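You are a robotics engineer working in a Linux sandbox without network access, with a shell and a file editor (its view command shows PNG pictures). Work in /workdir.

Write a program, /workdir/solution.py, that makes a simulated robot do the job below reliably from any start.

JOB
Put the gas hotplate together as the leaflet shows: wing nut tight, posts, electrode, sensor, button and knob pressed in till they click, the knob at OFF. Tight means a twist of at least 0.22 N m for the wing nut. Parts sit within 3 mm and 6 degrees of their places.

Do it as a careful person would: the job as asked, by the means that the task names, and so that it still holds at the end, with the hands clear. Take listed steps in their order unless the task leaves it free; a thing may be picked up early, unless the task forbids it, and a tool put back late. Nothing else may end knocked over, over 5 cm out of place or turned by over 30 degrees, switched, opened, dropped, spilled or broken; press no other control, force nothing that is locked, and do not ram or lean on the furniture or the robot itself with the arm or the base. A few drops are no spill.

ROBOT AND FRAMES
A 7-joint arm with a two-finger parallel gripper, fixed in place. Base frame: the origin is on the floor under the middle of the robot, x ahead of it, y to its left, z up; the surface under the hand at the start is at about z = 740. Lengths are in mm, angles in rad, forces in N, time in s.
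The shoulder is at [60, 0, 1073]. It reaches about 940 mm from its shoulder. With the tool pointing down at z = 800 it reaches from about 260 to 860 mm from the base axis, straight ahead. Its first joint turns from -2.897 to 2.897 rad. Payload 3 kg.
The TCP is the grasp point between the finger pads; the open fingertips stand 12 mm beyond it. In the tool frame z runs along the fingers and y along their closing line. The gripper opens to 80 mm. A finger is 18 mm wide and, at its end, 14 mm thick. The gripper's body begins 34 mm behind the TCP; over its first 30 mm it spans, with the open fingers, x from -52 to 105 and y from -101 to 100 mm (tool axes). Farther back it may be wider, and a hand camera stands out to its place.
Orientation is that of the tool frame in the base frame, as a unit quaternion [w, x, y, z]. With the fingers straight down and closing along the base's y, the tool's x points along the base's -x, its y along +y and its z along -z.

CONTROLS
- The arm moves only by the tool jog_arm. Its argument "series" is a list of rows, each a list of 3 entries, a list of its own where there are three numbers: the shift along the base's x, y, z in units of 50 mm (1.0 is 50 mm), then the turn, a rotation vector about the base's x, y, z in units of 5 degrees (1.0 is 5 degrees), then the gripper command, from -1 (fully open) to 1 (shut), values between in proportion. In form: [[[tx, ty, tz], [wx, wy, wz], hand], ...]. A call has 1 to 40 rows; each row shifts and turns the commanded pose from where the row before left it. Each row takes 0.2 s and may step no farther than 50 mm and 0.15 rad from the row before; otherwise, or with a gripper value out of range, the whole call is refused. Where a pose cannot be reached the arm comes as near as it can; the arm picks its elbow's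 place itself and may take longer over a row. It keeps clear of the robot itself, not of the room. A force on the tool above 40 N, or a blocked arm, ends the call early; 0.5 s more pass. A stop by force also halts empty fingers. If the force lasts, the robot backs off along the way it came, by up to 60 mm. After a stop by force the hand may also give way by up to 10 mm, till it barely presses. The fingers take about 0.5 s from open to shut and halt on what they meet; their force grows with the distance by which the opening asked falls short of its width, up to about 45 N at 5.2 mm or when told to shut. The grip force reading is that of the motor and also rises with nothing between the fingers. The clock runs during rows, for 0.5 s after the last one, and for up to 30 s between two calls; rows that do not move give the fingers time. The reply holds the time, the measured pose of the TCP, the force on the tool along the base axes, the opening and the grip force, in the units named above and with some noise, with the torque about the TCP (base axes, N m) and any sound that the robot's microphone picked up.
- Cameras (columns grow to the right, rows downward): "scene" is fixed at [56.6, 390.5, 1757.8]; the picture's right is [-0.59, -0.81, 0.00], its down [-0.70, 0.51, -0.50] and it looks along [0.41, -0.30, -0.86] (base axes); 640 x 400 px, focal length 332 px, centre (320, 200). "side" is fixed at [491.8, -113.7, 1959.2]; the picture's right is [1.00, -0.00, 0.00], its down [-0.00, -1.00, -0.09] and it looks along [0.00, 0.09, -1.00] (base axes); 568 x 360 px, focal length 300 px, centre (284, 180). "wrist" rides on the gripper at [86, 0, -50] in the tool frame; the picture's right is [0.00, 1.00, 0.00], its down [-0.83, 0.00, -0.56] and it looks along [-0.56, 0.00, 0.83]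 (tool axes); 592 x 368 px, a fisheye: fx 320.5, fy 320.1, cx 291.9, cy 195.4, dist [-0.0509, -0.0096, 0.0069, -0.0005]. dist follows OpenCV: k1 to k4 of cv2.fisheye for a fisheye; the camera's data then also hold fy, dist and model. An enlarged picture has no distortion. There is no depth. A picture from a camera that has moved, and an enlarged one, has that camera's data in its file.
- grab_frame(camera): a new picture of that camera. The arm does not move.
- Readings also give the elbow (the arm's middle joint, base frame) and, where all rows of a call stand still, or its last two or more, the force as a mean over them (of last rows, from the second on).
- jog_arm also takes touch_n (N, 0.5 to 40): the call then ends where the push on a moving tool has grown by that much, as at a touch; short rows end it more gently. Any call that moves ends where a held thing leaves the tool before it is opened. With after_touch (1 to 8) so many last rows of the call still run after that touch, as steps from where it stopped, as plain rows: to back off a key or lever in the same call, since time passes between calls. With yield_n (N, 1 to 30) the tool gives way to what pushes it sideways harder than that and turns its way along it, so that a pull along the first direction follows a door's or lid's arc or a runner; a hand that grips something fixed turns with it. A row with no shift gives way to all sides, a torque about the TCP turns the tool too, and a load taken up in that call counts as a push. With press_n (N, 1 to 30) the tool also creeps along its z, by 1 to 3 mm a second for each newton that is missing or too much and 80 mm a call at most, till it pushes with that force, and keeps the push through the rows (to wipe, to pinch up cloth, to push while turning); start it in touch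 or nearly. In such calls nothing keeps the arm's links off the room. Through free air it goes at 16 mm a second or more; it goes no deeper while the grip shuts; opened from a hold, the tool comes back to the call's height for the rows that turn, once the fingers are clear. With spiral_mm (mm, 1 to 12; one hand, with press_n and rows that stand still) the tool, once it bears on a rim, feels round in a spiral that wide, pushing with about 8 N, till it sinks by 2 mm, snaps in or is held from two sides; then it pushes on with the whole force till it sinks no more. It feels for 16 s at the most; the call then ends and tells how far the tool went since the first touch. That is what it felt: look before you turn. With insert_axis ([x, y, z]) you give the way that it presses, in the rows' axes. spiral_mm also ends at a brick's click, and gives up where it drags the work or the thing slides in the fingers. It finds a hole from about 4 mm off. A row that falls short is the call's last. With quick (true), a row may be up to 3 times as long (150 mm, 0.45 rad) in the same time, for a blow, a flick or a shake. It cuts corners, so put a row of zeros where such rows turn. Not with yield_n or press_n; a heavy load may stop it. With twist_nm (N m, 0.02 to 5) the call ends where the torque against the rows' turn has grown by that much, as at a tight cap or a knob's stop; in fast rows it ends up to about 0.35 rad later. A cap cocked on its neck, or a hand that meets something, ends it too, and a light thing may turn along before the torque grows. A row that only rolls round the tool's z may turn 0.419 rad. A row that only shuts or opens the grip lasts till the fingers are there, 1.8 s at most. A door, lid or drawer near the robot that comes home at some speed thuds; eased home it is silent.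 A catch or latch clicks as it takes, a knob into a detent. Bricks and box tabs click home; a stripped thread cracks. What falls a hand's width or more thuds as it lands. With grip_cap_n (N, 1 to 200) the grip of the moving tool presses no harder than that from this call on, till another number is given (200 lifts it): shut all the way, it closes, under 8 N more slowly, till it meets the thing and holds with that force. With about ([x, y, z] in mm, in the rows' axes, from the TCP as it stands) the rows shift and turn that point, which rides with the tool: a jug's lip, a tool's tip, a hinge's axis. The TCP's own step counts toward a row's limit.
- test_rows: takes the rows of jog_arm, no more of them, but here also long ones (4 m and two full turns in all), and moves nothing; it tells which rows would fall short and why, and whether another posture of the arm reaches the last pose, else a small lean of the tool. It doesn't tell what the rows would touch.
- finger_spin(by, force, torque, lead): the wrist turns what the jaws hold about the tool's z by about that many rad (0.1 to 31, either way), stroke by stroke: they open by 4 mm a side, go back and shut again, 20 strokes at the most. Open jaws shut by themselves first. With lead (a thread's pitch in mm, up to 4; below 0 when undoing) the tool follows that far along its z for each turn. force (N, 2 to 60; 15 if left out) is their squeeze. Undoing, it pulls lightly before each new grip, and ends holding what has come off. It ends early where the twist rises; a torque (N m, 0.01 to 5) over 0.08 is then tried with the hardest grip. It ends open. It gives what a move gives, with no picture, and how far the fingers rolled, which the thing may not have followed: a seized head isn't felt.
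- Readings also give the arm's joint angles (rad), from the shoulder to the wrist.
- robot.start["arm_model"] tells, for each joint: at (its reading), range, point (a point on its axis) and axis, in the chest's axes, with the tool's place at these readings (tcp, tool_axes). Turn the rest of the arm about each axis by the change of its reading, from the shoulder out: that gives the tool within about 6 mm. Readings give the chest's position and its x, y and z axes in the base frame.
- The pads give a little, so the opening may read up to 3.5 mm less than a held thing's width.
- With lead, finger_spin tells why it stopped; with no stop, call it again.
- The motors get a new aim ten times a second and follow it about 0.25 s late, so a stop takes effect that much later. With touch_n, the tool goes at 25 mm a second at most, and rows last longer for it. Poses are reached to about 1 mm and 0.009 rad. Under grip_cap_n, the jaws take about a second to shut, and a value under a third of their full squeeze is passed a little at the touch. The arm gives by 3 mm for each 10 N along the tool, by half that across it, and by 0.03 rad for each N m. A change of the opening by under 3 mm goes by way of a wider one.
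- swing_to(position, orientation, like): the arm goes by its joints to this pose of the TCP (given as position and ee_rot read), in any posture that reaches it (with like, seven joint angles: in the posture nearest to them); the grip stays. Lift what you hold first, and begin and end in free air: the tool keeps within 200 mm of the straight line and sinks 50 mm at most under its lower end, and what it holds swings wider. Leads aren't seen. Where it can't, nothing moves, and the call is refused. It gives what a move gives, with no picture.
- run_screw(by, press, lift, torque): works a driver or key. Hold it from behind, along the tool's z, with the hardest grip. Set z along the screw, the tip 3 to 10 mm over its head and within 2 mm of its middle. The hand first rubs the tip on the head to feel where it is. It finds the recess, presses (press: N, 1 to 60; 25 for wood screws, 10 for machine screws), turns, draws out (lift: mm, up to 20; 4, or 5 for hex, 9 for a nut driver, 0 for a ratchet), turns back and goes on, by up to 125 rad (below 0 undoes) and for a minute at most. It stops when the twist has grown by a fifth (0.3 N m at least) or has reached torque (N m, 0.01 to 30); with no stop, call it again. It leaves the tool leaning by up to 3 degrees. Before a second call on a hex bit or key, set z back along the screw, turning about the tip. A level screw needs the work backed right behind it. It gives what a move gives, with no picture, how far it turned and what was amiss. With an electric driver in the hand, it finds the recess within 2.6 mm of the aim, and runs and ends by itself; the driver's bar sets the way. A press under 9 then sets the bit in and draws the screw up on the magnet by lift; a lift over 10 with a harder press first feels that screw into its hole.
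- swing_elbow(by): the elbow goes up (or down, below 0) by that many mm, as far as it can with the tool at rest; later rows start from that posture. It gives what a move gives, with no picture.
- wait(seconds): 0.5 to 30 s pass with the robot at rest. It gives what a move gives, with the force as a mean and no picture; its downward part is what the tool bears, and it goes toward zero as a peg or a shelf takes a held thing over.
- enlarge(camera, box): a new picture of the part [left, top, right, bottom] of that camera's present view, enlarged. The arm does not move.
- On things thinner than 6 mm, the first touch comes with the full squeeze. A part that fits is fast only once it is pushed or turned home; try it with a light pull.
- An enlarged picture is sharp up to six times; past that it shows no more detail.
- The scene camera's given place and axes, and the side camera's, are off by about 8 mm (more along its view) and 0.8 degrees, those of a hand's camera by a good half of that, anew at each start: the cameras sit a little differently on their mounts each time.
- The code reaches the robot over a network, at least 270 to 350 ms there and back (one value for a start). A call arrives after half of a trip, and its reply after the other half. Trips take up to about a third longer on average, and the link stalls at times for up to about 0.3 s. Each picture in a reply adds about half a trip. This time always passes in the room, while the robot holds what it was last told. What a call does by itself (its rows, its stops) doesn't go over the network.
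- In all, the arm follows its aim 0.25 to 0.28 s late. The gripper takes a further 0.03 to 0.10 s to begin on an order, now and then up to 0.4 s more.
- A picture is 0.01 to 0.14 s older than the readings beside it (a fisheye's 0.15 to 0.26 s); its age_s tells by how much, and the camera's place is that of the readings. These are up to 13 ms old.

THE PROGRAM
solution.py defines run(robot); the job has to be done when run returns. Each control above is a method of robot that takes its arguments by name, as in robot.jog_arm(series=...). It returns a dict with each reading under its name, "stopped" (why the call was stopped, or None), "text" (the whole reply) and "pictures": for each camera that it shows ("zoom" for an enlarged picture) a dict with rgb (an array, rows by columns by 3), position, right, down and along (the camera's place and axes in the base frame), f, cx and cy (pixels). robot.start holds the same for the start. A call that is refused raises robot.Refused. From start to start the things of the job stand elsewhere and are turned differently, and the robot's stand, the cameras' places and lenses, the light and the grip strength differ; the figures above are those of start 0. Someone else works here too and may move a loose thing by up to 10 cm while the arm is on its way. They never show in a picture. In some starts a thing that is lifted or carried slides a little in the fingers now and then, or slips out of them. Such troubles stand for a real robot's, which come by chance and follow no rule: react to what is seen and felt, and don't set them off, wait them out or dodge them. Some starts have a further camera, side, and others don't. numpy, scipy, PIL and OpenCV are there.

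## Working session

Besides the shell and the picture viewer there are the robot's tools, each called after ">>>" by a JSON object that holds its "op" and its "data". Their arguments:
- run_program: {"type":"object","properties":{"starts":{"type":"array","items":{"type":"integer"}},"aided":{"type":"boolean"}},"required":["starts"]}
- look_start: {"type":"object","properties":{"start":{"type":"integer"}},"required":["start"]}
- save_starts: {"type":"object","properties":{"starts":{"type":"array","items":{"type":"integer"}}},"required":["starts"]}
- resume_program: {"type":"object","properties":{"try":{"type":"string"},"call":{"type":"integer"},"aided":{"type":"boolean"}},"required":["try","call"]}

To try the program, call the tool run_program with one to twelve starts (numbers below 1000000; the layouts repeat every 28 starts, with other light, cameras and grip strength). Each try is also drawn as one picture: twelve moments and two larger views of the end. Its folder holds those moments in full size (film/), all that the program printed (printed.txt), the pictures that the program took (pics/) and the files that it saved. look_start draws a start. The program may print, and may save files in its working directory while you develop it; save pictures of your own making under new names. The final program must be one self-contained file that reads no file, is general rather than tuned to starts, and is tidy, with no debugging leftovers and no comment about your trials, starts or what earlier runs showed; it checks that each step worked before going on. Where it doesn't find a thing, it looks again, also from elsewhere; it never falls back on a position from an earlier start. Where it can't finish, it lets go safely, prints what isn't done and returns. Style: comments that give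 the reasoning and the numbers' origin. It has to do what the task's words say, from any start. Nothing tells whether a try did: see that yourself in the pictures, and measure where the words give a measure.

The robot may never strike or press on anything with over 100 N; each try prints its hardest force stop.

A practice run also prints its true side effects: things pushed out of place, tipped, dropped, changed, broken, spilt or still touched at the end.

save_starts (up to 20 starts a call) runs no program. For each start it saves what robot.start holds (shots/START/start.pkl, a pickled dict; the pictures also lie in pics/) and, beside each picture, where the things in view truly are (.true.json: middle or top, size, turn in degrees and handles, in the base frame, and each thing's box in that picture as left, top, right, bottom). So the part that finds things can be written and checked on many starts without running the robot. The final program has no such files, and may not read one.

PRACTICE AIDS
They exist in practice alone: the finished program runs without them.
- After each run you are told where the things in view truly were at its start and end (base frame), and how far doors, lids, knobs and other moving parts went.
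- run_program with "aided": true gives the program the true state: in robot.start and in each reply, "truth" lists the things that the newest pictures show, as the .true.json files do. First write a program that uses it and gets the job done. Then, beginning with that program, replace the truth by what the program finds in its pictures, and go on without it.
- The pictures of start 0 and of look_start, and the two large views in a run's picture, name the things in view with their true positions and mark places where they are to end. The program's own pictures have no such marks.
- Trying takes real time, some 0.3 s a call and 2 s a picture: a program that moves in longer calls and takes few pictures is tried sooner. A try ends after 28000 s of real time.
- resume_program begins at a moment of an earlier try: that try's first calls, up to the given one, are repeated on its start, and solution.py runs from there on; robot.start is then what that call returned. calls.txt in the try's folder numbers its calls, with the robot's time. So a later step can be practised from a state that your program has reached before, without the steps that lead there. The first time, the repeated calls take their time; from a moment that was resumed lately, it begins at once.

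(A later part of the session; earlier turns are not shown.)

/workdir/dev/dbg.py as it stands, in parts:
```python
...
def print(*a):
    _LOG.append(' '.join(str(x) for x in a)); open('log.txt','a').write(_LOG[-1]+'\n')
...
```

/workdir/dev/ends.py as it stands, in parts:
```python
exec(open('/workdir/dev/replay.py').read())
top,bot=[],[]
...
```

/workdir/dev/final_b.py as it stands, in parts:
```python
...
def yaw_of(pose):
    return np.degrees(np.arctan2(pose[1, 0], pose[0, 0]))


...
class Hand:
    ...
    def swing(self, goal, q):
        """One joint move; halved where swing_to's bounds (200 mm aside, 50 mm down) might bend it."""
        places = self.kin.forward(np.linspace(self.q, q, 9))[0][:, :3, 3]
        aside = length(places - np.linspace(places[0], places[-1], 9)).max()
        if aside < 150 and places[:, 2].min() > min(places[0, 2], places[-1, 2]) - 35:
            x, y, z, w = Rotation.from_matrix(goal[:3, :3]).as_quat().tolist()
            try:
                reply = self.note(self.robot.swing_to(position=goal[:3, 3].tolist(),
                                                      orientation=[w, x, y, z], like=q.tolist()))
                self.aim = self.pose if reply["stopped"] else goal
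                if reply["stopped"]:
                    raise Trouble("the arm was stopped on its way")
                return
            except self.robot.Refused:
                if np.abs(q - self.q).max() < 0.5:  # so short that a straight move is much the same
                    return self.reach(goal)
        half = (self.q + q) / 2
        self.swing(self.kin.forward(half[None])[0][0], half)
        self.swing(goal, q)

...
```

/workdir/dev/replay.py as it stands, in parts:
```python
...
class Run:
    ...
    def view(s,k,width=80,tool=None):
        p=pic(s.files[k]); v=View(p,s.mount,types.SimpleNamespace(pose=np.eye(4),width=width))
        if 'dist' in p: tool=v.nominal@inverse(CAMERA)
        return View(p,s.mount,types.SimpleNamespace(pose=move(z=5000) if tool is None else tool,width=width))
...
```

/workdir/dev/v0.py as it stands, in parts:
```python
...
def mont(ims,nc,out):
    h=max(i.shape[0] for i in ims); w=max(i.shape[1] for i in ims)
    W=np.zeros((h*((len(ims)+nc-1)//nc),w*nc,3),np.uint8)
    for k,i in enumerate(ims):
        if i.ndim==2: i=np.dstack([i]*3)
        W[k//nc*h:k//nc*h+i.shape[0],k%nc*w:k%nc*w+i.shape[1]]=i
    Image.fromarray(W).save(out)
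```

View /tmp/b.png

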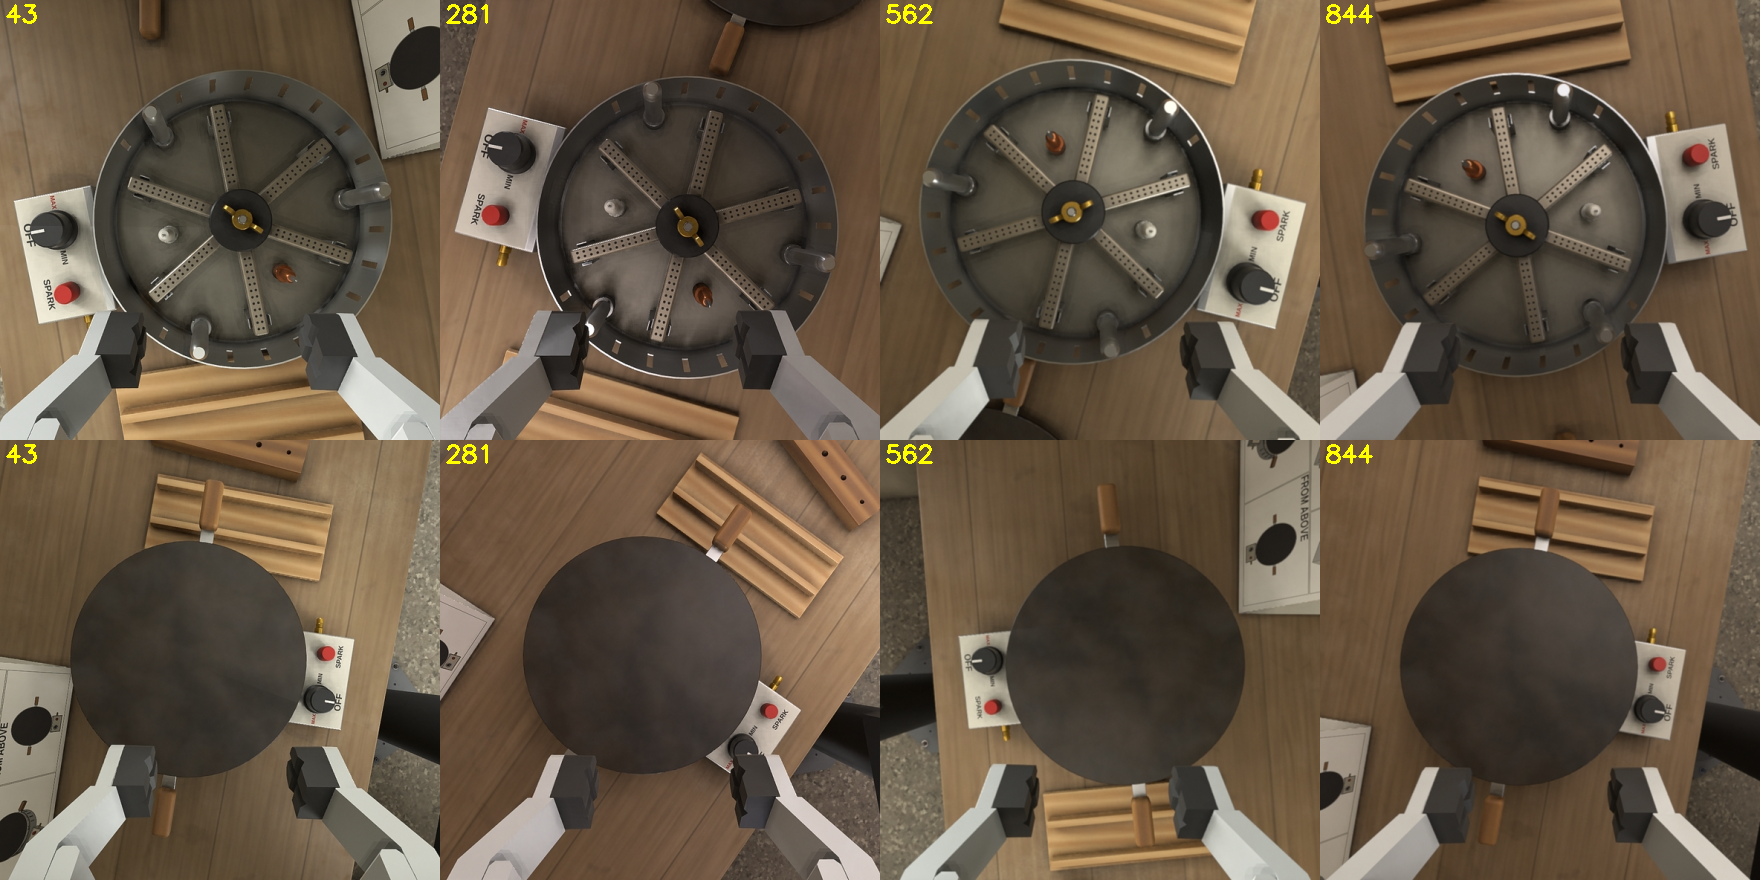

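View /tmp/a.png

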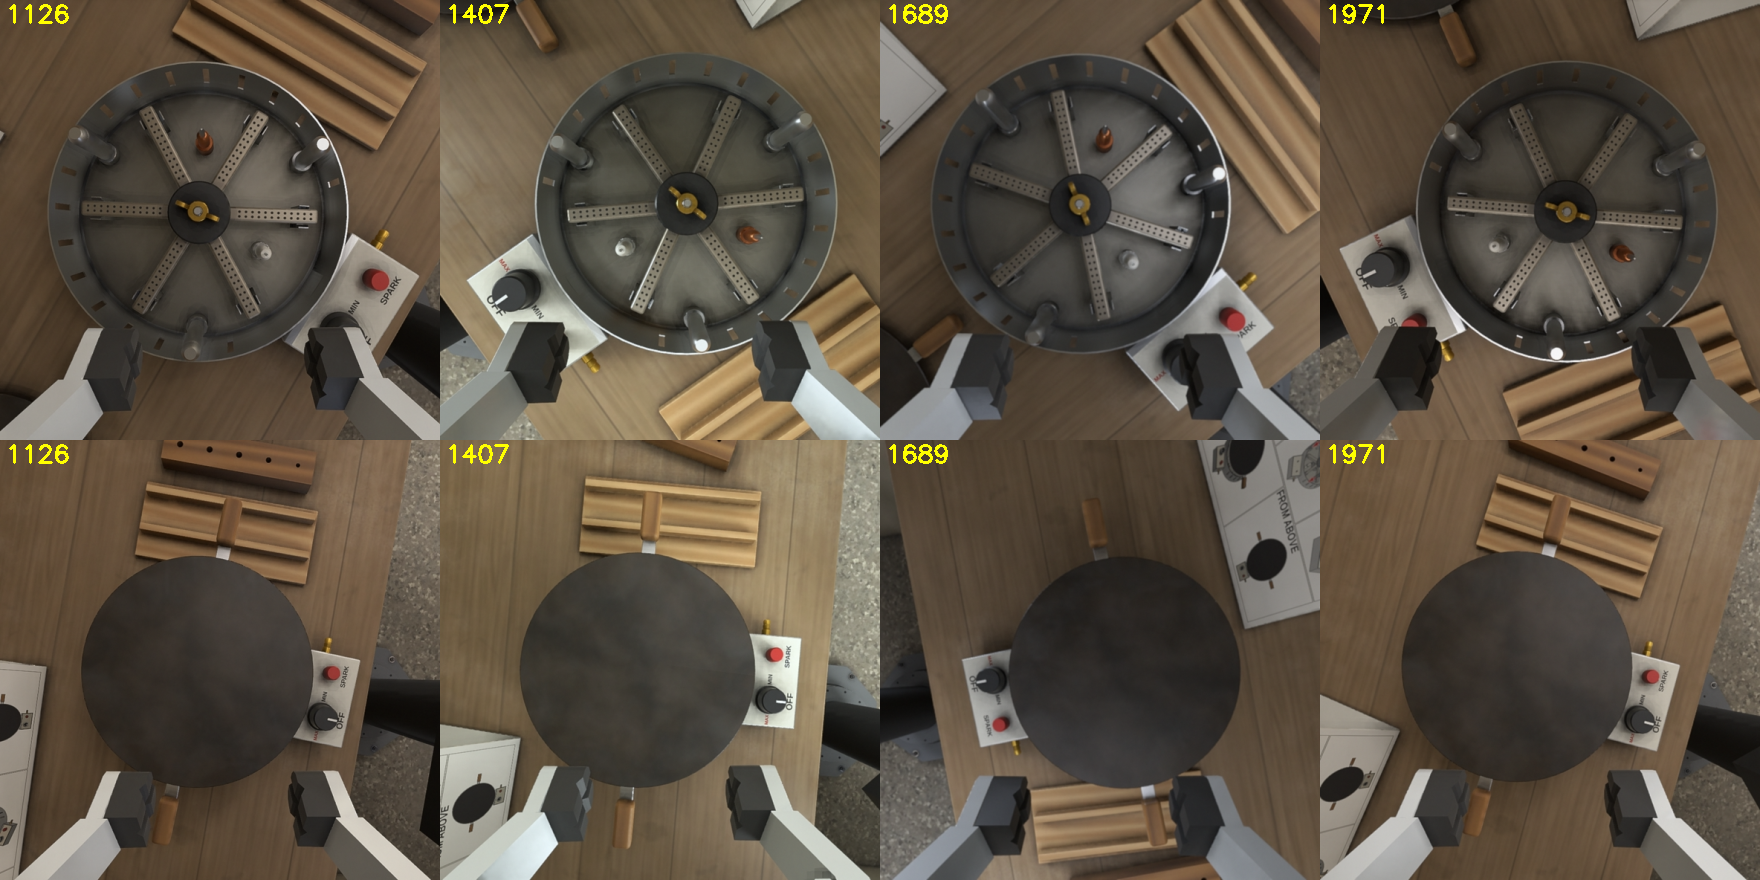

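>>> {"op": "run_program", "data": {"starts": [2800,3083,3365,3648,3930,4212,4493,4776]}}

```text
start 2800: the program ran to its end; ended at 1358 s after 546 calls; force stops 0; side effects: none; picture: runs/050_start2800/film.png
truly, at the start (base frame, mm): gas hotplate drum middle [583.0, -110.0, 784.0], turned -91.0 degrees; burner hub middle [386.0, 81.0, 754.0], turned -75.0 degrees; burner arm middle [395.0, -299.0, 747.0], turned 166.0 degrees; burner arm middle [626.0, -528.0, 747.0], turned 130.0 degrees; burner arm middle [798.0, -392.0, 747.0], turned -167.0 degrees; burner arm middle [352.0, -146.0, 747.0], turned 62.0 degrees; burner arm middle [587.0, -309.0, 762.0], turned -119.0 degrees; burner arm middle [736.0, -325.0, 751.0], turned 5.0 degrees; burner cover middle [393.0, 428.0, 745.0], turned -42.0 degrees; crepe plate middle [624.0, 279.0, 752.0], turned -93.0 degrees; wing nut middle [394.0, 238.0, 749.0], turned -71.0 degrees; plate post middle [565.0, -444.0, 788.0], turned -94.0 degrees; plate post middle [609.0, -448.0, 788.0], turned -94.0 degrees; plate post middle [654.0, -451.0, 788.0], turned -94.0 degrees; spark electrode middle [520.0, -441.0, 776.0], turned -94.0 degrees; flame sensor middle [475.0, -438.0, 776.0], turned -94.0 degrees
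truly, at the end (base frame, mm): gas hotplate drum middle [583.0, -110.0, 784.0], turned -91.0 degrees; burner hub middle [621.0, -110.0, 776.0], turned -91.0 degrees; burner arm middle [621.0, -173.0, 791.0], turned -91.0 degrees; burner arm middle [567.0, -77.0, 791.0], turned 150.0 degrees; burner arm middle [623.0, -47.0, 791.0], turned 89.0 degrees; burner arm middle [676.0, -142.0, 791.0], turned -31.0 degrees; burner arm middle [566.0, -140.0, 791.0], turned -150.0 degrees; burner arm middle [676.0, -79.0, 791.0], turned 29.0 degrees; burner cover middle [622.0, -110.0, 808.0], turned 158.0 degrees; crepe plate middle [623.0, -111.0, 844.0], turned -91.0 degrees; plate post middle [739.0, -111.0, 802.0], turned -124.0 degrees; plate post middle [561.0, -212.0, 802.0], turned -49.0 degrees; plate post middle [563.0, -7.0, 802.0], turned -34.0 degrees; gas knob middle [449.0, -83.0, 811.0], turned -91.0 degrees; red spark button middle [448.0, -143.0, 809.0], turned -165.0 degrees; burner arm rest middle [595.0, -320.0, 750.0], turned 180.0 degrees
survey: done
hub: the hub was hard to reach, and has been taken to a handier place
hub: done
burner arm 1: done
burner arm 2: done
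burner arm 3: done
burner arm 4: done
burner arm 5: done
burner arm 6: done
cover: done
wing nut: done
electrode: done
sensor: done
post: done
post: done
post: done
button: done
knob: done
clicks: done
plate: done
clicks under the plate: done

start 3083: the program ran to its end; ended at 1389 s after 578 calls; force stops 0; side effects: none; picture: runs/050_start3083/film.png
truly, at the start (base frame, mm): gas hotplate drum middle [576.0, -40.0, 784.0], turned -90.0 degrees; burner hub middle [405.0, 171.0, 754.0], turned 153.0 degrees; burner arm middle [402.0, -350.0, 747.0], turned 95.0 degrees; burner arm middle [384.0, -238.0, 747.0], turned 93.0 degrees; burner arm middle [785.0, -261.0, 747.0], turned -163.0 degrees; burner arm middle [796.0, -4.0, 747.0], turned -107.0 degrees; burner arm middle [520.0, -469.0, 747.0], turned 180.0 degrees; burner arm middle [649.0, -250.0, 762.0], turned 105.0 degrees; burner cover middle [398.0, 499.0, 745.0], turned 101.0 degrees; crepe plate middle [633.0, 350.0, 752.0], turned -96.0 degrees; wing nut middle [371.0, 287.0, 749.0], turned -175.0 degrees; plate post middle [593.0, -386.0, 788.0], turned -95.0 degrees; plate post middle [638.0, -390.0, 788.0], turned -95.0 degrees; plate post middle [683.0, -394.0, 788.0], turned -95.0 degrees; spark electrode middle [548.0, -382.0, 776.0], turned -95.0 degrees; flame sensor middle [503.0, -378.0, 776.0], turned -95.0 degrees
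truly, at the end (base frame, mm): gas hotplate drum middle [576.0, -40.0, 784.0], turned -90.0 degrees; burner hub middle [615.0, -40.0, 776.0], turned 150.0 degrees; burner arm middle [614.0, -103.0, 791.0], turned -90.0 degrees; burner arm middle [669.0, -72.0, 791.0], turned -30.0 degrees; burner arm middle [615.0, 24.0, 791.0], turned 90.0 degrees; burner arm middle [670.0, -9.0, 791.0], turned 30.0 degrees; burner arm middle [560.0, -71.0, 791.0], turned -150.0 degrees; burner arm middle [560.0, -8.0, 791.0], turned 150.0 degrees; burner cover middle [615.0, -39.0, 808.0], turned 41.0 degrees; crepe plate middle [615.0, -40.0, 844.0], turned -90.0 degrees; wing nut middle [615.0, -40.0, 823.0], turned 65.0 degrees; plate post middle [733.0, -40.0, 802.0], turned 55.0 degrees; plate post middle [556.0, -142.0, 802.0], turned -80.0 degrees; plate post middle [556.0, 62.0, 802.0], turned 145.0 degrees; gas knob middle [442.0, -15.0, 811.0], turned -90.0 degrees; red spark button middle [442.0, -75.0, 809.0], turned -162.0 degrees
survey: done
hub: done
burner arm 1: done
burner arm 2: done
burner arm 3: done
burner arm 4: done
burner arm 5: done
burner arm 6: done
cover: done
wing nut: done
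electrode: the electrode has been moved
electrode: done
sensor: done
post: done
post: done
post: done
button: done
knob: done
clicks: done
plate: done
clicks under the plate: done

start 3365: the program ran to its end; ended at 1318 s after 543 calls; force stops 0; side effects: none; picture: runs/050_start3365/film.png
truly, at the start (base frame, mm): gas hotplate drum middle [507.0, 379.0, 784.0], turned -45.0 degrees; burner hub middle [233.0, 434.0, 754.0], turned 100.0 degrees; burner arm middle [571.0, 84.0, 751.0], turned -13.0 degrees; burner arm middle [638.0, 187.0, 762.0], turned -47.0 degrees; burner arm middle [671.0, 217.0, 762.0], turned -47.0 degrees; burner arm middle [688.0, 273.0, 761.0], turned -35.0 degrees; burner arm middle [852.0, 322.0, 747.0], turned -88.0 degrees; burner arm middle [780.0, 375.0, 752.0], turned 51.0 degrees; burner cover middle [80.0, 646.0, 745.0], turned -41.0 degrees; crepe plate middle [296.0, 702.0, 752.0], turned -44.0 degrees; wing nut middle [166.0, 528.0, 749.0], turned 98.0 degrees; plate post middle [791.0, 112.0, 788.0], turned -40.0 degrees; plate post middle [820.0, 146.0, 788.0], turned -40.0 degrees; plate post middle [849.0, 181.0, 788.0], turned -40.0 degrees; spark electrode middle [763.0, 77.0, 776.0], turned -40.0 degrees; flame sensor middle [734.0, 43.0, 776.0], turned -40.0 degrees
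truly, at the end (base frame, mm): gas hotplate drum middle [507.0, 380.0, 784.0], turned -45.0 degrees; burner hub middle [534.0, 407.0, 776.0], turned 75.0 degrees; burner arm middle [473.0, 391.0, 791.0], turned -165.0 degrees; burner arm middle [579.0, 363.0, 791.0], turned -45.0 degrees; burner arm middle [594.0, 424.0, 791.0], turned 15.0 degrees; burner arm middle [517.0, 346.0, 791.0], turned -105.0 degrees; burner arm middle [489.0, 452.0, 791.0], turned 135.0 degrees; burner arm middle [550.0, 468.0, 791.0], turned 75.0 degrees; burner cover middle [534.0, 407.0, 808.0], turned -86.0 degrees; crepe plate middle [535.0, 407.0, 844.0], turned -45.0 degrees; plate post middle [617.0, 490.0, 802.0], turned 79.0 degrees; plate post middle [564.0, 293.0, 802.0], turned -101.0 degrees; plate post middle [420.0, 437.0, 802.0], turned 109.0 degrees; spark electrode middle [483.0, 356.0, 796.0], turned -112.0 degrees; gas knob middle [394.0, 302.0, 811.0], turned -44.0 degrees; red spark button middle [437.0, 260.0, 809.0], turned -79.0 degrees
survey: done
hub: done
burner arm 1: done
burner arm 2: done
burner arm 3: done
burner arm 4: done
burner arm 5: done
burner arm 6: done
cover: done
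wing nut: done
electrode: done
sensor: done
post: done
post: done
post: done
button: done
knob: done
clicks: done
plate: done
clicks under the plate: done

start 3648: the program ran to its end; ended at 1385 s after 587 calls; force stops 0; side effects: none; picture: runs/050_start3648/film.png
truly, at the start (base frame, mm): gas hotplate drum middle [608.0, -6.0, 784.0], turned -88.0 degrees; burner hub middle [406.0, 236.0, 754.0], turned -171.0 degrees; burner arm middle [422.0, -217.0, 747.0], turned 90.0 degrees; burner arm middle [532.0, -418.0, 747.0], turned 85.0 degrees; burner arm middle [664.0, -422.0, 747.0], turned 149.0 degrees; burner arm middle [441.0, -345.0, 747.0], turned -66.0 degrees; burner arm middle [786.0, -255.0, 747.0], turned -153.0 degrees; burner arm middle [614.0, -247.0, 762.0], turned 84.0 degrees; burner cover middle [403.0, 548.0, 745.0], turned -73.0 degrees; crepe plate middle [618.0, 402.0, 752.0], turned -96.0 degrees; wing nut middle [378.0, 342.0, 749.0], turned -118.0 degrees; plate post middle [693.0, -345.0, 788.0], turned -88.0 degrees; plate post middle [738.0, -343.0, 788.0], turned -88.0 degrees; plate post middle [783.0, -342.0, 788.0], turned -88.0 degrees; spark electrode middle [648.0, -346.0, 776.0], turned -88.0 degrees; flame sensor middle [603.0, -347.0, 776.0], turned -88.0 degrees
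truly, at the end (base frame, mm): gas hotplate drum middle [608.0, -6.0, 784.0], turned -88.0 degrees; burner hub middle [647.0, -4.0, 776.0], turned 152.0 degrees; burner arm middle [702.0, -34.0, 791.0], turned -28.0 degrees; burner arm middle [591.0, 25.0, 791.0], turned 152.0 degrees; burner arm middle [593.0, -38.0, 791.0], turned -148.0 degrees; burner arm middle [645.0, 59.0, 791.0], turned 92.0 degrees; burner cover middle [647.0, -4.0, 808.0], turned -132.0 degrees; crepe plate middle [648.0, -4.0, 844.0], turned -88.0 degrees; plate post middle [764.0, 0.0, 802.0], turned -103.0 degrees; plate post middle [591.0, -108.0, 802.0], turned -74.0 degrees; plate post middle [584.0, 96.0, 802.0], turned 76.0 degrees; gas knob middle [473.0, 15.0, 811.0], turned -88.0 degrees; red spark button middle [475.0, -45.0, 809.0], turned -3.0 degrees; hotplate leaflet middle [934.0, 196.0, 873.0], turned -91.0 degrees; burner arm rest middle [595.0, -220.0, 750.0], turned -180.0 degrees
survey: done
hub: done
burner arm 1: done
burner arm 2: done
burner arm 3: done
burner arm 4: done
burner arm 5: done
burner arm 6: done
cover: done
wing nut: done
electrode: done
sensor: done
post: done
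post: done
post: done
button: done
knob: done
clicks: done
plate: done
clicks under the plate: done

start 3930: the program ran to its end; ended at 1692 s after 765 calls; force stops 1, the hardest at 57 N; side effects: gas button on the floor; picture: runs/050_start3930/film.png
truly, at the start (base frame, mm): gas hotplate drum middle [415.0, -401.0, 784.0], turned -135.0 degrees; burner hub middle [439.0, -124.0, 754.0], turned -90.0 degrees; burner arm middle [140.0, -466.0, 747.0], turned 27.0 degrees; burner arm middle [274.0, -450.0, 751.0], turned -43.0 degrees; burner arm middle [180.0, -736.0, 747.0], turned -53.0 degrees; burner arm middle [201.0, -540.0, 762.0], turned -107.0 degrees; burner arm middle [347.0, -732.0, 751.0], turned -4.0 degrees; burner arm middle [396.0, -647.0, 754.0], turned -44.0 degrees; burner cover middle [656.0, 21.0, 745.0], turned -142.0 degrees; crepe plate middle [732.0, -145.0, 752.0], turned -138.0 degrees; wing nut middle [555.0, -35.0, 749.0], turned 78.0 degrees; plate post middle [194.0, -668.0, 788.0], turned -135.0 degrees; plate post middle [226.0, -700.0, 788.0], turned -135.0 degrees; plate post middle [258.0, -732.0, 788.0], turned -135.0 degrees; spark electrode middle [163.0, -636.0, 776.0], turned -135.0 degrees; flame sensor middle [131.0, -605.0, 776.0], turned -135.0 degrees
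truly, at the end (base frame, mm): gas hotplate drum middle [414.0, -401.0, 784.0], turned -135.0 degrees; burner hub middle [441.0, -428.0, 776.0], turned -135.0 degrees; burner arm middle [486.0, -383.0, 791.0], turned 44.0 degrees; burner arm middle [425.0, -366.0, 791.0], turned 105.0 degrees; burner arm middle [380.0, -411.0, 791.0], turned 165.0 degrees; burner arm middle [457.0, -489.0, 791.0], turned -75.0 degrees; burner arm middle [396.0, -472.0, 791.0], turned -135.0 degrees; burner arm middle [502.0, -444.0, 791.0], turned -15.0 degrees; burner cover middle [441.0, -428.0, 808.0], turned 173.0 degrees; crepe plate middle [732.0, -145.0, 752.0], turned -138.0 degrees; wing nut middle [442.0, -428.0, 823.0], turned -39.0 degrees; plate post middle [525.0, -512.0, 802.0], turned 0.0 degrees; plate post middle [328.0, -458.0, 802.0], turned -120.0 degrees; plate post middle [472.0, -314.0, 802.0], turned 90.0 degrees; spark electrode middle [391.0, -377.0, 796.0], turned 149.0 degrees; flame sensor middle [423.0, -497.0, 796.0], turned -120.0 degrees
survey: done
hub: done
burner arm 1: done
burner arm 2: done
burner arm 3: done
burner arm 4: done
burner arm 5: done
burner arm 6: done
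cover: done
wing nut: done
electrode: the electrode has been moved
electrode: done
sensor: done
post: done
post: done
post: done
button: there is no free way
button: the button is nowhere to be seen
Not done: button, knob, clicks, plate, clicks under the plate

start 4212: the program ran to its end; ended at 1460 s after 583 calls; force stops 0; side effects: none; picture: runs/050_start4212/film.png
truly, at the start (base frame, mm): gas hotplate drum middle [594.0, 105.0, 784.0], turned -89.0 degrees; burner hub middle [446.0, 335.0, 754.0], turned -94.0 degrees; burner arm middle [645.0, -96.0, 762.0], turned -83.0 degrees; burner arm middle [423.0, -246.0, 747.0], turned 87.0 degrees; burner arm middle [681.0, -311.0, 747.0], turned 152.0 degrees; burner arm middle [564.0, -107.0, 762.0], turned -20.0 degrees; burner arm middle [806.0, -108.0, 747.0], turned -82.0 degrees; burner arm middle [581.0, -339.0, 747.0], turned -118.0 degrees; burner cover middle [395.0, 684.0, 745.0], turned -115.0 degrees; crepe plate middle [639.0, 497.0, 752.0], turned -94.0 degrees; wing nut middle [402.0, 484.0, 749.0], turned 169.0 degrees; plate post middle [645.0, -233.0, 788.0], turned -85.0 degrees; plate post middle [690.0, -229.0, 788.0], turned -85.0 degrees; plate post middle [735.0, -225.0, 788.0], turned -85.0 degrees; spark electrode middle [601.0, -237.0, 776.0], turned -85.0 degrees; flame sensor middle [556.0, -241.0, 776.0], turned -85.0 degrees
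truly, at the end (base frame, mm): gas hotplate drum middle [594.0, 105.0, 784.0], turned -90.0 degrees; burner hub middle [632.0, 105.0, 776.0], turned -150.0 degrees; burner arm middle [578.0, 73.0, 791.0], turned -149.0 degrees; burner arm middle [632.0, 168.0, 791.0], turned 91.0 degrees; burner arm middle [687.0, 74.0, 791.0], turned -30.0 degrees; burner arm middle [578.0, 136.0, 791.0], turned 150.0 degrees; burner cover middle [632.0, 105.0, 808.0], turned -172.0 degrees; crepe plate middle [632.0, 106.0, 844.0], turned -90.0 degrees; wing nut middle [632.0, 105.0, 823.0], turned 33.0 degrees; plate post middle [750.0, 106.0, 802.0], turned 51.0 degrees; plate post middle [574.0, 3.0, 802.0], turned -70.0 degrees; plate post middle [572.0, 207.0, 802.0], turned 140.0 degrees; gas knob middle [459.0, 129.0, 811.0], turned -90.0 degrees; red spark button middle [459.0, 69.0, 808.0], turned 90.0 degrees; burner arm rest middle [595.0, -120.0, 750.0], turned -180.0 degrees; hotplate leaflet middle [907.0, 418.0, 873.0], turned -91.0 degrees
survey: done
hub: done
burner arm 1: the part slipped out of the fingers
burner arm 1: done
burner arm 2: done
burner arm 3: done
burner arm 4: done
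burner arm 5: done
burner arm 6: done
cover: done
wing nut: done
electrode: done
sensor: done
post: done
post: done
post: done
button: done
knob: done
clicks: done
plate: done
clicks under the plate: done

start 4493: the program ran to its end; ended at 1308 s after 521 calls; force stops 0; side effects: none; picture: runs/050_start4493/film.png
truly, at the start (base frame, mm): gas hotplate drum middle [561.0, -97.0, 784.0], turned -89.0 degrees; burner hub middle [405.0, 155.0, 754.0], turned -17.0 degrees; burner arm middle [508.0, -350.0, 762.0], turned -59.0 degrees; burner arm middle [397.0, -389.0, 747.0], turned -122.0 degrees; burner arm middle [769.0, -292.0, 747.0], turned -45.0 degrees; burner arm middle [425.0, -266.0, 751.0], turned 5.0 degrees; burner arm middle [772.0, -434.0, 747.0], turned -96.0 degrees; burner arm middle [664.0, -509.0, 747.0], turned -29.0 degrees; burner cover middle [395.0, 485.0, 745.0], turned 135.0 degrees; crepe plate middle [614.0, 310.0, 752.0], turned -92.0 degrees; wing nut middle [427.0, 246.0, 749.0], turned -75.0 degrees; plate post middle [562.0, -443.0, 788.0], turned -92.0 degrees; plate post middle [607.0, -444.0, 788.0], turned -92.0 degrees; plate post middle [651.0, -446.0, 788.0], turned -92.0 degrees; spark electrode middle [517.0, -441.0, 776.0], turned -92.0 degrees; flame sensor middle [472.0, -439.0, 776.0], turned -92.0 degrees
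truly, at the end (base frame, mm): gas hotplate drum middle [561.0, -97.0, 784.0], turned -88.0 degrees; burner arm middle [654.0, -127.0, 791.0], turned -28.0 degrees; burner arm middle [598.0, -33.0, 791.0], turned 91.0 degrees; burner arm middle [600.0, -160.0, 791.0], turned -88.0 degrees; burner arm middle [653.0, -63.0, 791.0], turned 31.0 degrees; burner arm middle [543.0, -66.0, 791.0], turned 151.0 degrees; burner arm middle [545.0, -129.0, 791.0], turned -148.0 degrees; burner cover middle [599.0, -96.0, 808.0], turned -94.0 degrees; crepe plate middle [598.0, -97.0, 844.0], turned -88.0 degrees; plate post middle [717.0, -93.0, 802.0], turned -122.0 degrees; plate post middle [543.0, -200.0, 802.0], turned -47.0 degrees; plate post middle [537.0, 5.0, 802.0], turned 148.0 degrees; gas knob middle [425.0, -76.0, 811.0], turned -88.0 degrees; red spark button middle [427.0, -136.0, 809.0], turned 131.0 degrees; burner arm rest middle [595.0, -320.0, 750.0], turned -180.0 degrees
survey: done
hub: done
burner arm 1: done
burner arm 2: done
burner arm 3: done
burner arm 4: done
burner arm 5: done
burner arm 6: done
cover: done
wing nut: done
electrode: the electrode has been moved
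electrode: done
sensor: done
post: done
post: done
post: done
button: done
knob: done
clicks: done
plate: done
clicks under the plate: done

start 4776: the program ran to its end; ended at 1461 s after 577 calls; force stops 0; side effects: none; picture: runs/050_start4776/film.png
truly, at the start (base frame, mm): gas hotplate drum middle [576.0, -40.0, 784.0], turned -90.0 degrees; burner hub middle [389.0, 185.0, 754.0], turned 85.0 degrees; burner arm middle [434.0, -318.0, 747.0], turned 120.0 degrees; burner arm middle [783.0, -97.0, 747.0], turned 73.0 degrees; burner arm middle [387.0, -221.0, 747.0], turned 180.0 degrees; burner arm middle [775.0, -265.0, 747.0], turned 84.0 degrees; burner arm middle [631.0, -250.0, 762.0], turned -75.0 degrees; burner arm middle [613.0, -444.0, 747.0], turned -11.0 degrees; burner cover middle [375.0, 512.0, 745.0], turned 145.0 degrees; crepe plate middle [602.0, 351.0, 752.0], turned -96.0 degrees; wing nut middle [369.0, 262.0, 749.0], turned 25.0 degrees; plate post middle [618.0, -372.0, 788.0], turned -91.0 degrees; plate post middle [663.0, -373.0, 788.0], turned -91.0 degrees; plate post middle [708.0, -373.0, 788.0], turned -91.0 degrees; spark electrode middle [573.0, -371.0, 776.0], turned -91.0 degrees; flame sensor middle [528.0, -371.0, 776.0], turned -91.0 degrees
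truly, at the end (base frame, mm): gas hotplate drum middle [577.0, -40.0, 784.0], turned -90.0 degrees; burner hub middle [616.0, -40.0, 776.0], turned 30.0 degrees; burner arm middle [616.0, -103.0, 791.0], turned -90.0 degrees; burner arm middle [561.0, -71.0, 791.0], turned -150.0 degrees; burner arm middle [615.0, 24.0, 791.0], turned 91.0 degrees; burner arm middle [670.0, -8.0, 791.0], turned 30.0 degrees; burner arm middle [670.0, -71.0, 791.0], turned -30.0 degrees; burner arm middle [561.0, -8.0, 791.0], turned 150.0 degrees; burner cover middle [616.0, -40.0, 808.0], turned 85.0 degrees; crepe plate middle [616.0, -40.0, 844.0], turned -90.0 degrees; plate post middle [733.0, -40.0, 802.0], turned -91.0 degrees; plate post middle [556.0, -142.0, 802.0], turned -62.0 degrees; plate post middle [556.0, 62.0, 802.0], turned 134.0 degrees; gas knob middle [442.0, -15.0, 811.0], turned -90.0 degrees; red spark button middle [442.0, -75.0, 808.0], turned 173.0 degrees; burner arm rest middle [609.0, -266.0, 750.0], turned 178.0 degrees
survey: done
hub: done
burner arm 1: done
burner arm 2: done
burner arm 3: done
burner arm 4: done
burner arm 5: done
burner arm 6: done
cover: done
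wing nut: done
electrode: the electrode has been moved
electrode: done
sensor: done
post: done
post: done
post: done
button: done
knob: done
clicks: done
plate: done
clicks under the plate: done
```

```bash
cd /workdir; ls runs/050_start3930/film; sed -n 470,580p runs/050_start3930/calls.txt | tr '\n' ';' | sed 's/ s / /g; s/jog_arm/j/g; s/swing_to/s/g'; grep -n "stop\|force" runs/050_start3930/calls.txt | head
```

```text
00_0s.png
01_47s.png
02_98s.png
03_163s.png
04_255s.png
05_398s.png
06_546s.png
07_755s.png
08_969s.png
09_1237s.png
10_1445s.png
11_1692s.png
470 1168.9 enlarge;471 1174.1 j;472 1176.4 s;473 1176.7 enlarge;474 1179.9 j;475 1181.3 j;476 1183.2 j;477 1184.3 j;478 1187.0 s;479 1189.1 j;480 1191.0 j;481 1195.2 j;482 1196.7 j;483 1198.5 j;484 1200.7 s;485 1201.0 enlarge;486 1203.3 s;487 1203.6 enlarge;488 1205.6 j;489 1207.5 s;490 1207.8 enlarge;491 1211.0 j;492 1212.4 j;493 1214.3 j;494 1215.8 j;495 1219.4 s;496 1220.6 j;497 1222.4 j;498 1226.3 j;499 1228.2 j;500 1230.0 j;501 1233.2 s;502 1233.5 enlarge;503 1236.8 s;504 1237.1 enlarge;505 1239.5 j;506 1241.8 s;507 1242.1 enlarge;508 1245.3 j;509 1246.9 j;510 1248.7 j;511 1250.0 j;512 1252.4 s;513 1253.8 j;514 1255.6 j;515 1259.6 j;516 1261.1 j;517 1262.9 j;518 1264.8 s;519 1265.1 enlarge;520 1268.2 s;521 1268.5 enlarge;522 1271.0 j;523 1273.1 s;524 1273.4 enlarge;525 1276.6 j;526 1278.0 j;527 1279.8 j;528 1281.0 j;529 1285.6 s;530 1287.2 j;531 1289.0 j;532 1293.0 j;533 1294.5 j;534 1296.3 j;535 1298.9 s;536 1299.2 enlarge;537 1302.5 s;538 1302.8 enlarge;539 1304.5 j;540 1305.9 j;541 1310.3 s;542 1311.5 j;543 1311.8 enlarge;544 1315.1 j;545 1317.0 j;546 1318.8 j;547 1320.8 j;548 1325.3 j;549 1327.8 s;550 1328.8 j;551 1330.2 j;552 1332.2 j;553 1334.3 j;554 1337.0 s;555 1339.7 s;556 1341.4 j;557 1341.7 enlarge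;558 1343.6 j;559 1346.1 s;560 1346.5 enlarge;561 1349.6 s;562 1349.9 enlarge;563 1352.2 s;564 1352.5 enlarge;565 1355.2 j;566 1357.3 s;567 1357.6 enlarge;568 1360.3 s;569 1360.6 enlarge;570 1362.6 s;571 1362.9 enlarge;572 1365.6 j;573 1367.5 s;574 1367.8 enlarge;575 1370.4 s;576 1370.7 enlarge;577 1372.9 s;578 1373.2 enlarge;579 1375.9 j;580 1378.8 s;
```

View /workdir/runs/050_start3930/film.png

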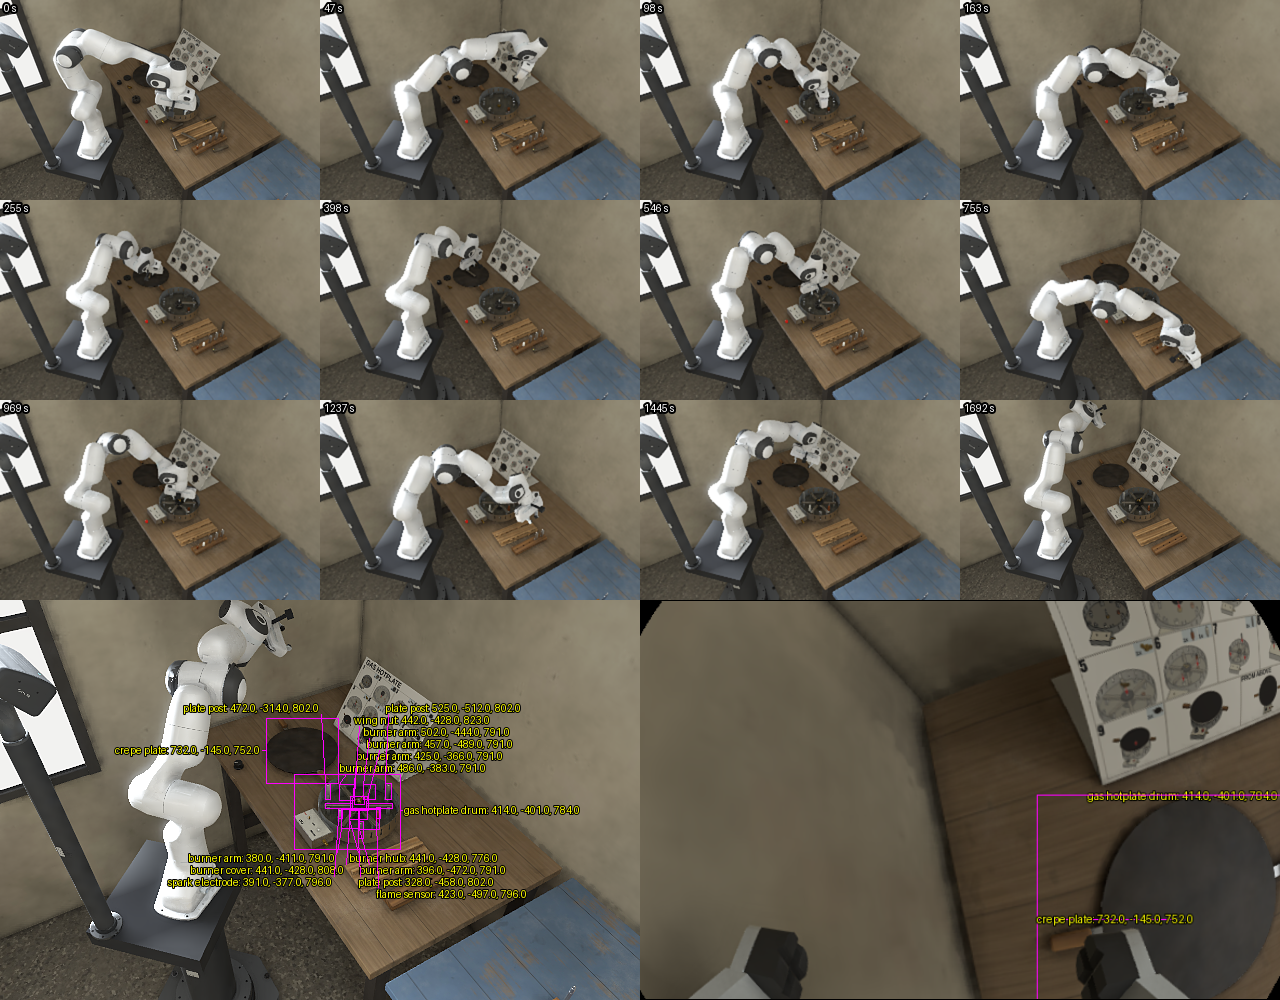

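>>> {"op": "save_starts", "data": {"starts": [3930]}}

```text
shots/3930: start.pkl, pics/000_scene.true.json, pics/000_wrist.true.json, pics/000_side.true.json
```

```bash
cd /workdir; cat dev/offscene.py dev/late.py; cat > /tmp/h4.py <<'E'
exec(open('/workdir/dev/replay.py').read())
R=Run('runs/050_start3930'); print(R.drum[:3,3],yaw_of(R.drum))
ims=[]
for k in (536,538,543,557,560,562,564,567):
    v=R.view(k); print(k,v.nominal[:3,3],np.round(v.nominal[:3,2]*100),np.round(v.nominal[:3,0]*100))
    im=cv2.resize(v.rgb,(380,380)); cv2.putText(im,str(k),(5,22),0,.8,(255,255,0),2); ims.append(im)
mont(ims,4)
E
python3 /tmp/h4.py
```

```text
exec(open('/workdir/dev/off.py').read())
SC=pickle.load(open('/workdir/dev/sc2.pkl','rb')); K={k.name:k for k,_ in LOOSE+tuple((p,1) for p in PEGS)}
def job(n):
    st=pickle.load(open(f'/workdir/shots/{n}/start.pkl','rb')); J=Assembly(types.SimpleNamespace(start=st)); S=J.scene; d=SC[n]
    S.drum,S.table=d['drum'],d['table']; S.room.heights=d['room']; S.parts=[]
    for k,p,f in d['parts']:
        S.parts.append(Part(K[k],p)); S.parts[-1].flat=f
    return J

_ls=leaflet_steps
def leaflet_steps(job): return [s for s in _ls(job) if not s[0].startswith(('burner','cover','wing'))]
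[ 441.4 -427.6  740.1] -45.07180556856799
536 [ 423.7 -409.4 1089.6] [   0.   -0. -100.] [ 65. -76.   0.]
538 [ 266.1 -251.7  929.9] [  -0.    0. -100.] [98. 17. -0.]
543 [ 199.4 -187.3  847.6] [ 49. -49. -72.] [71. 71.  0.]
557 [ 422.4 -409.5 1089.8] [   0.   -0. -100.] [-87.  50.  -0.]
560 [  78.5 -279.  1040.4] [ 43.   6. -90.] [78. 48. 41.]
562 [ 251.5 -144.4 1040.3] [-16. -41. -90.] [ 31.  85. -44.]
564 [ 203.9 -261.5 1069.4] [   0.   -0. -100.] [35. 94. -0.]
567 [ 117.  -353.  1039.9] [ 44.   4. -90.] [57. 76. 32.]
```

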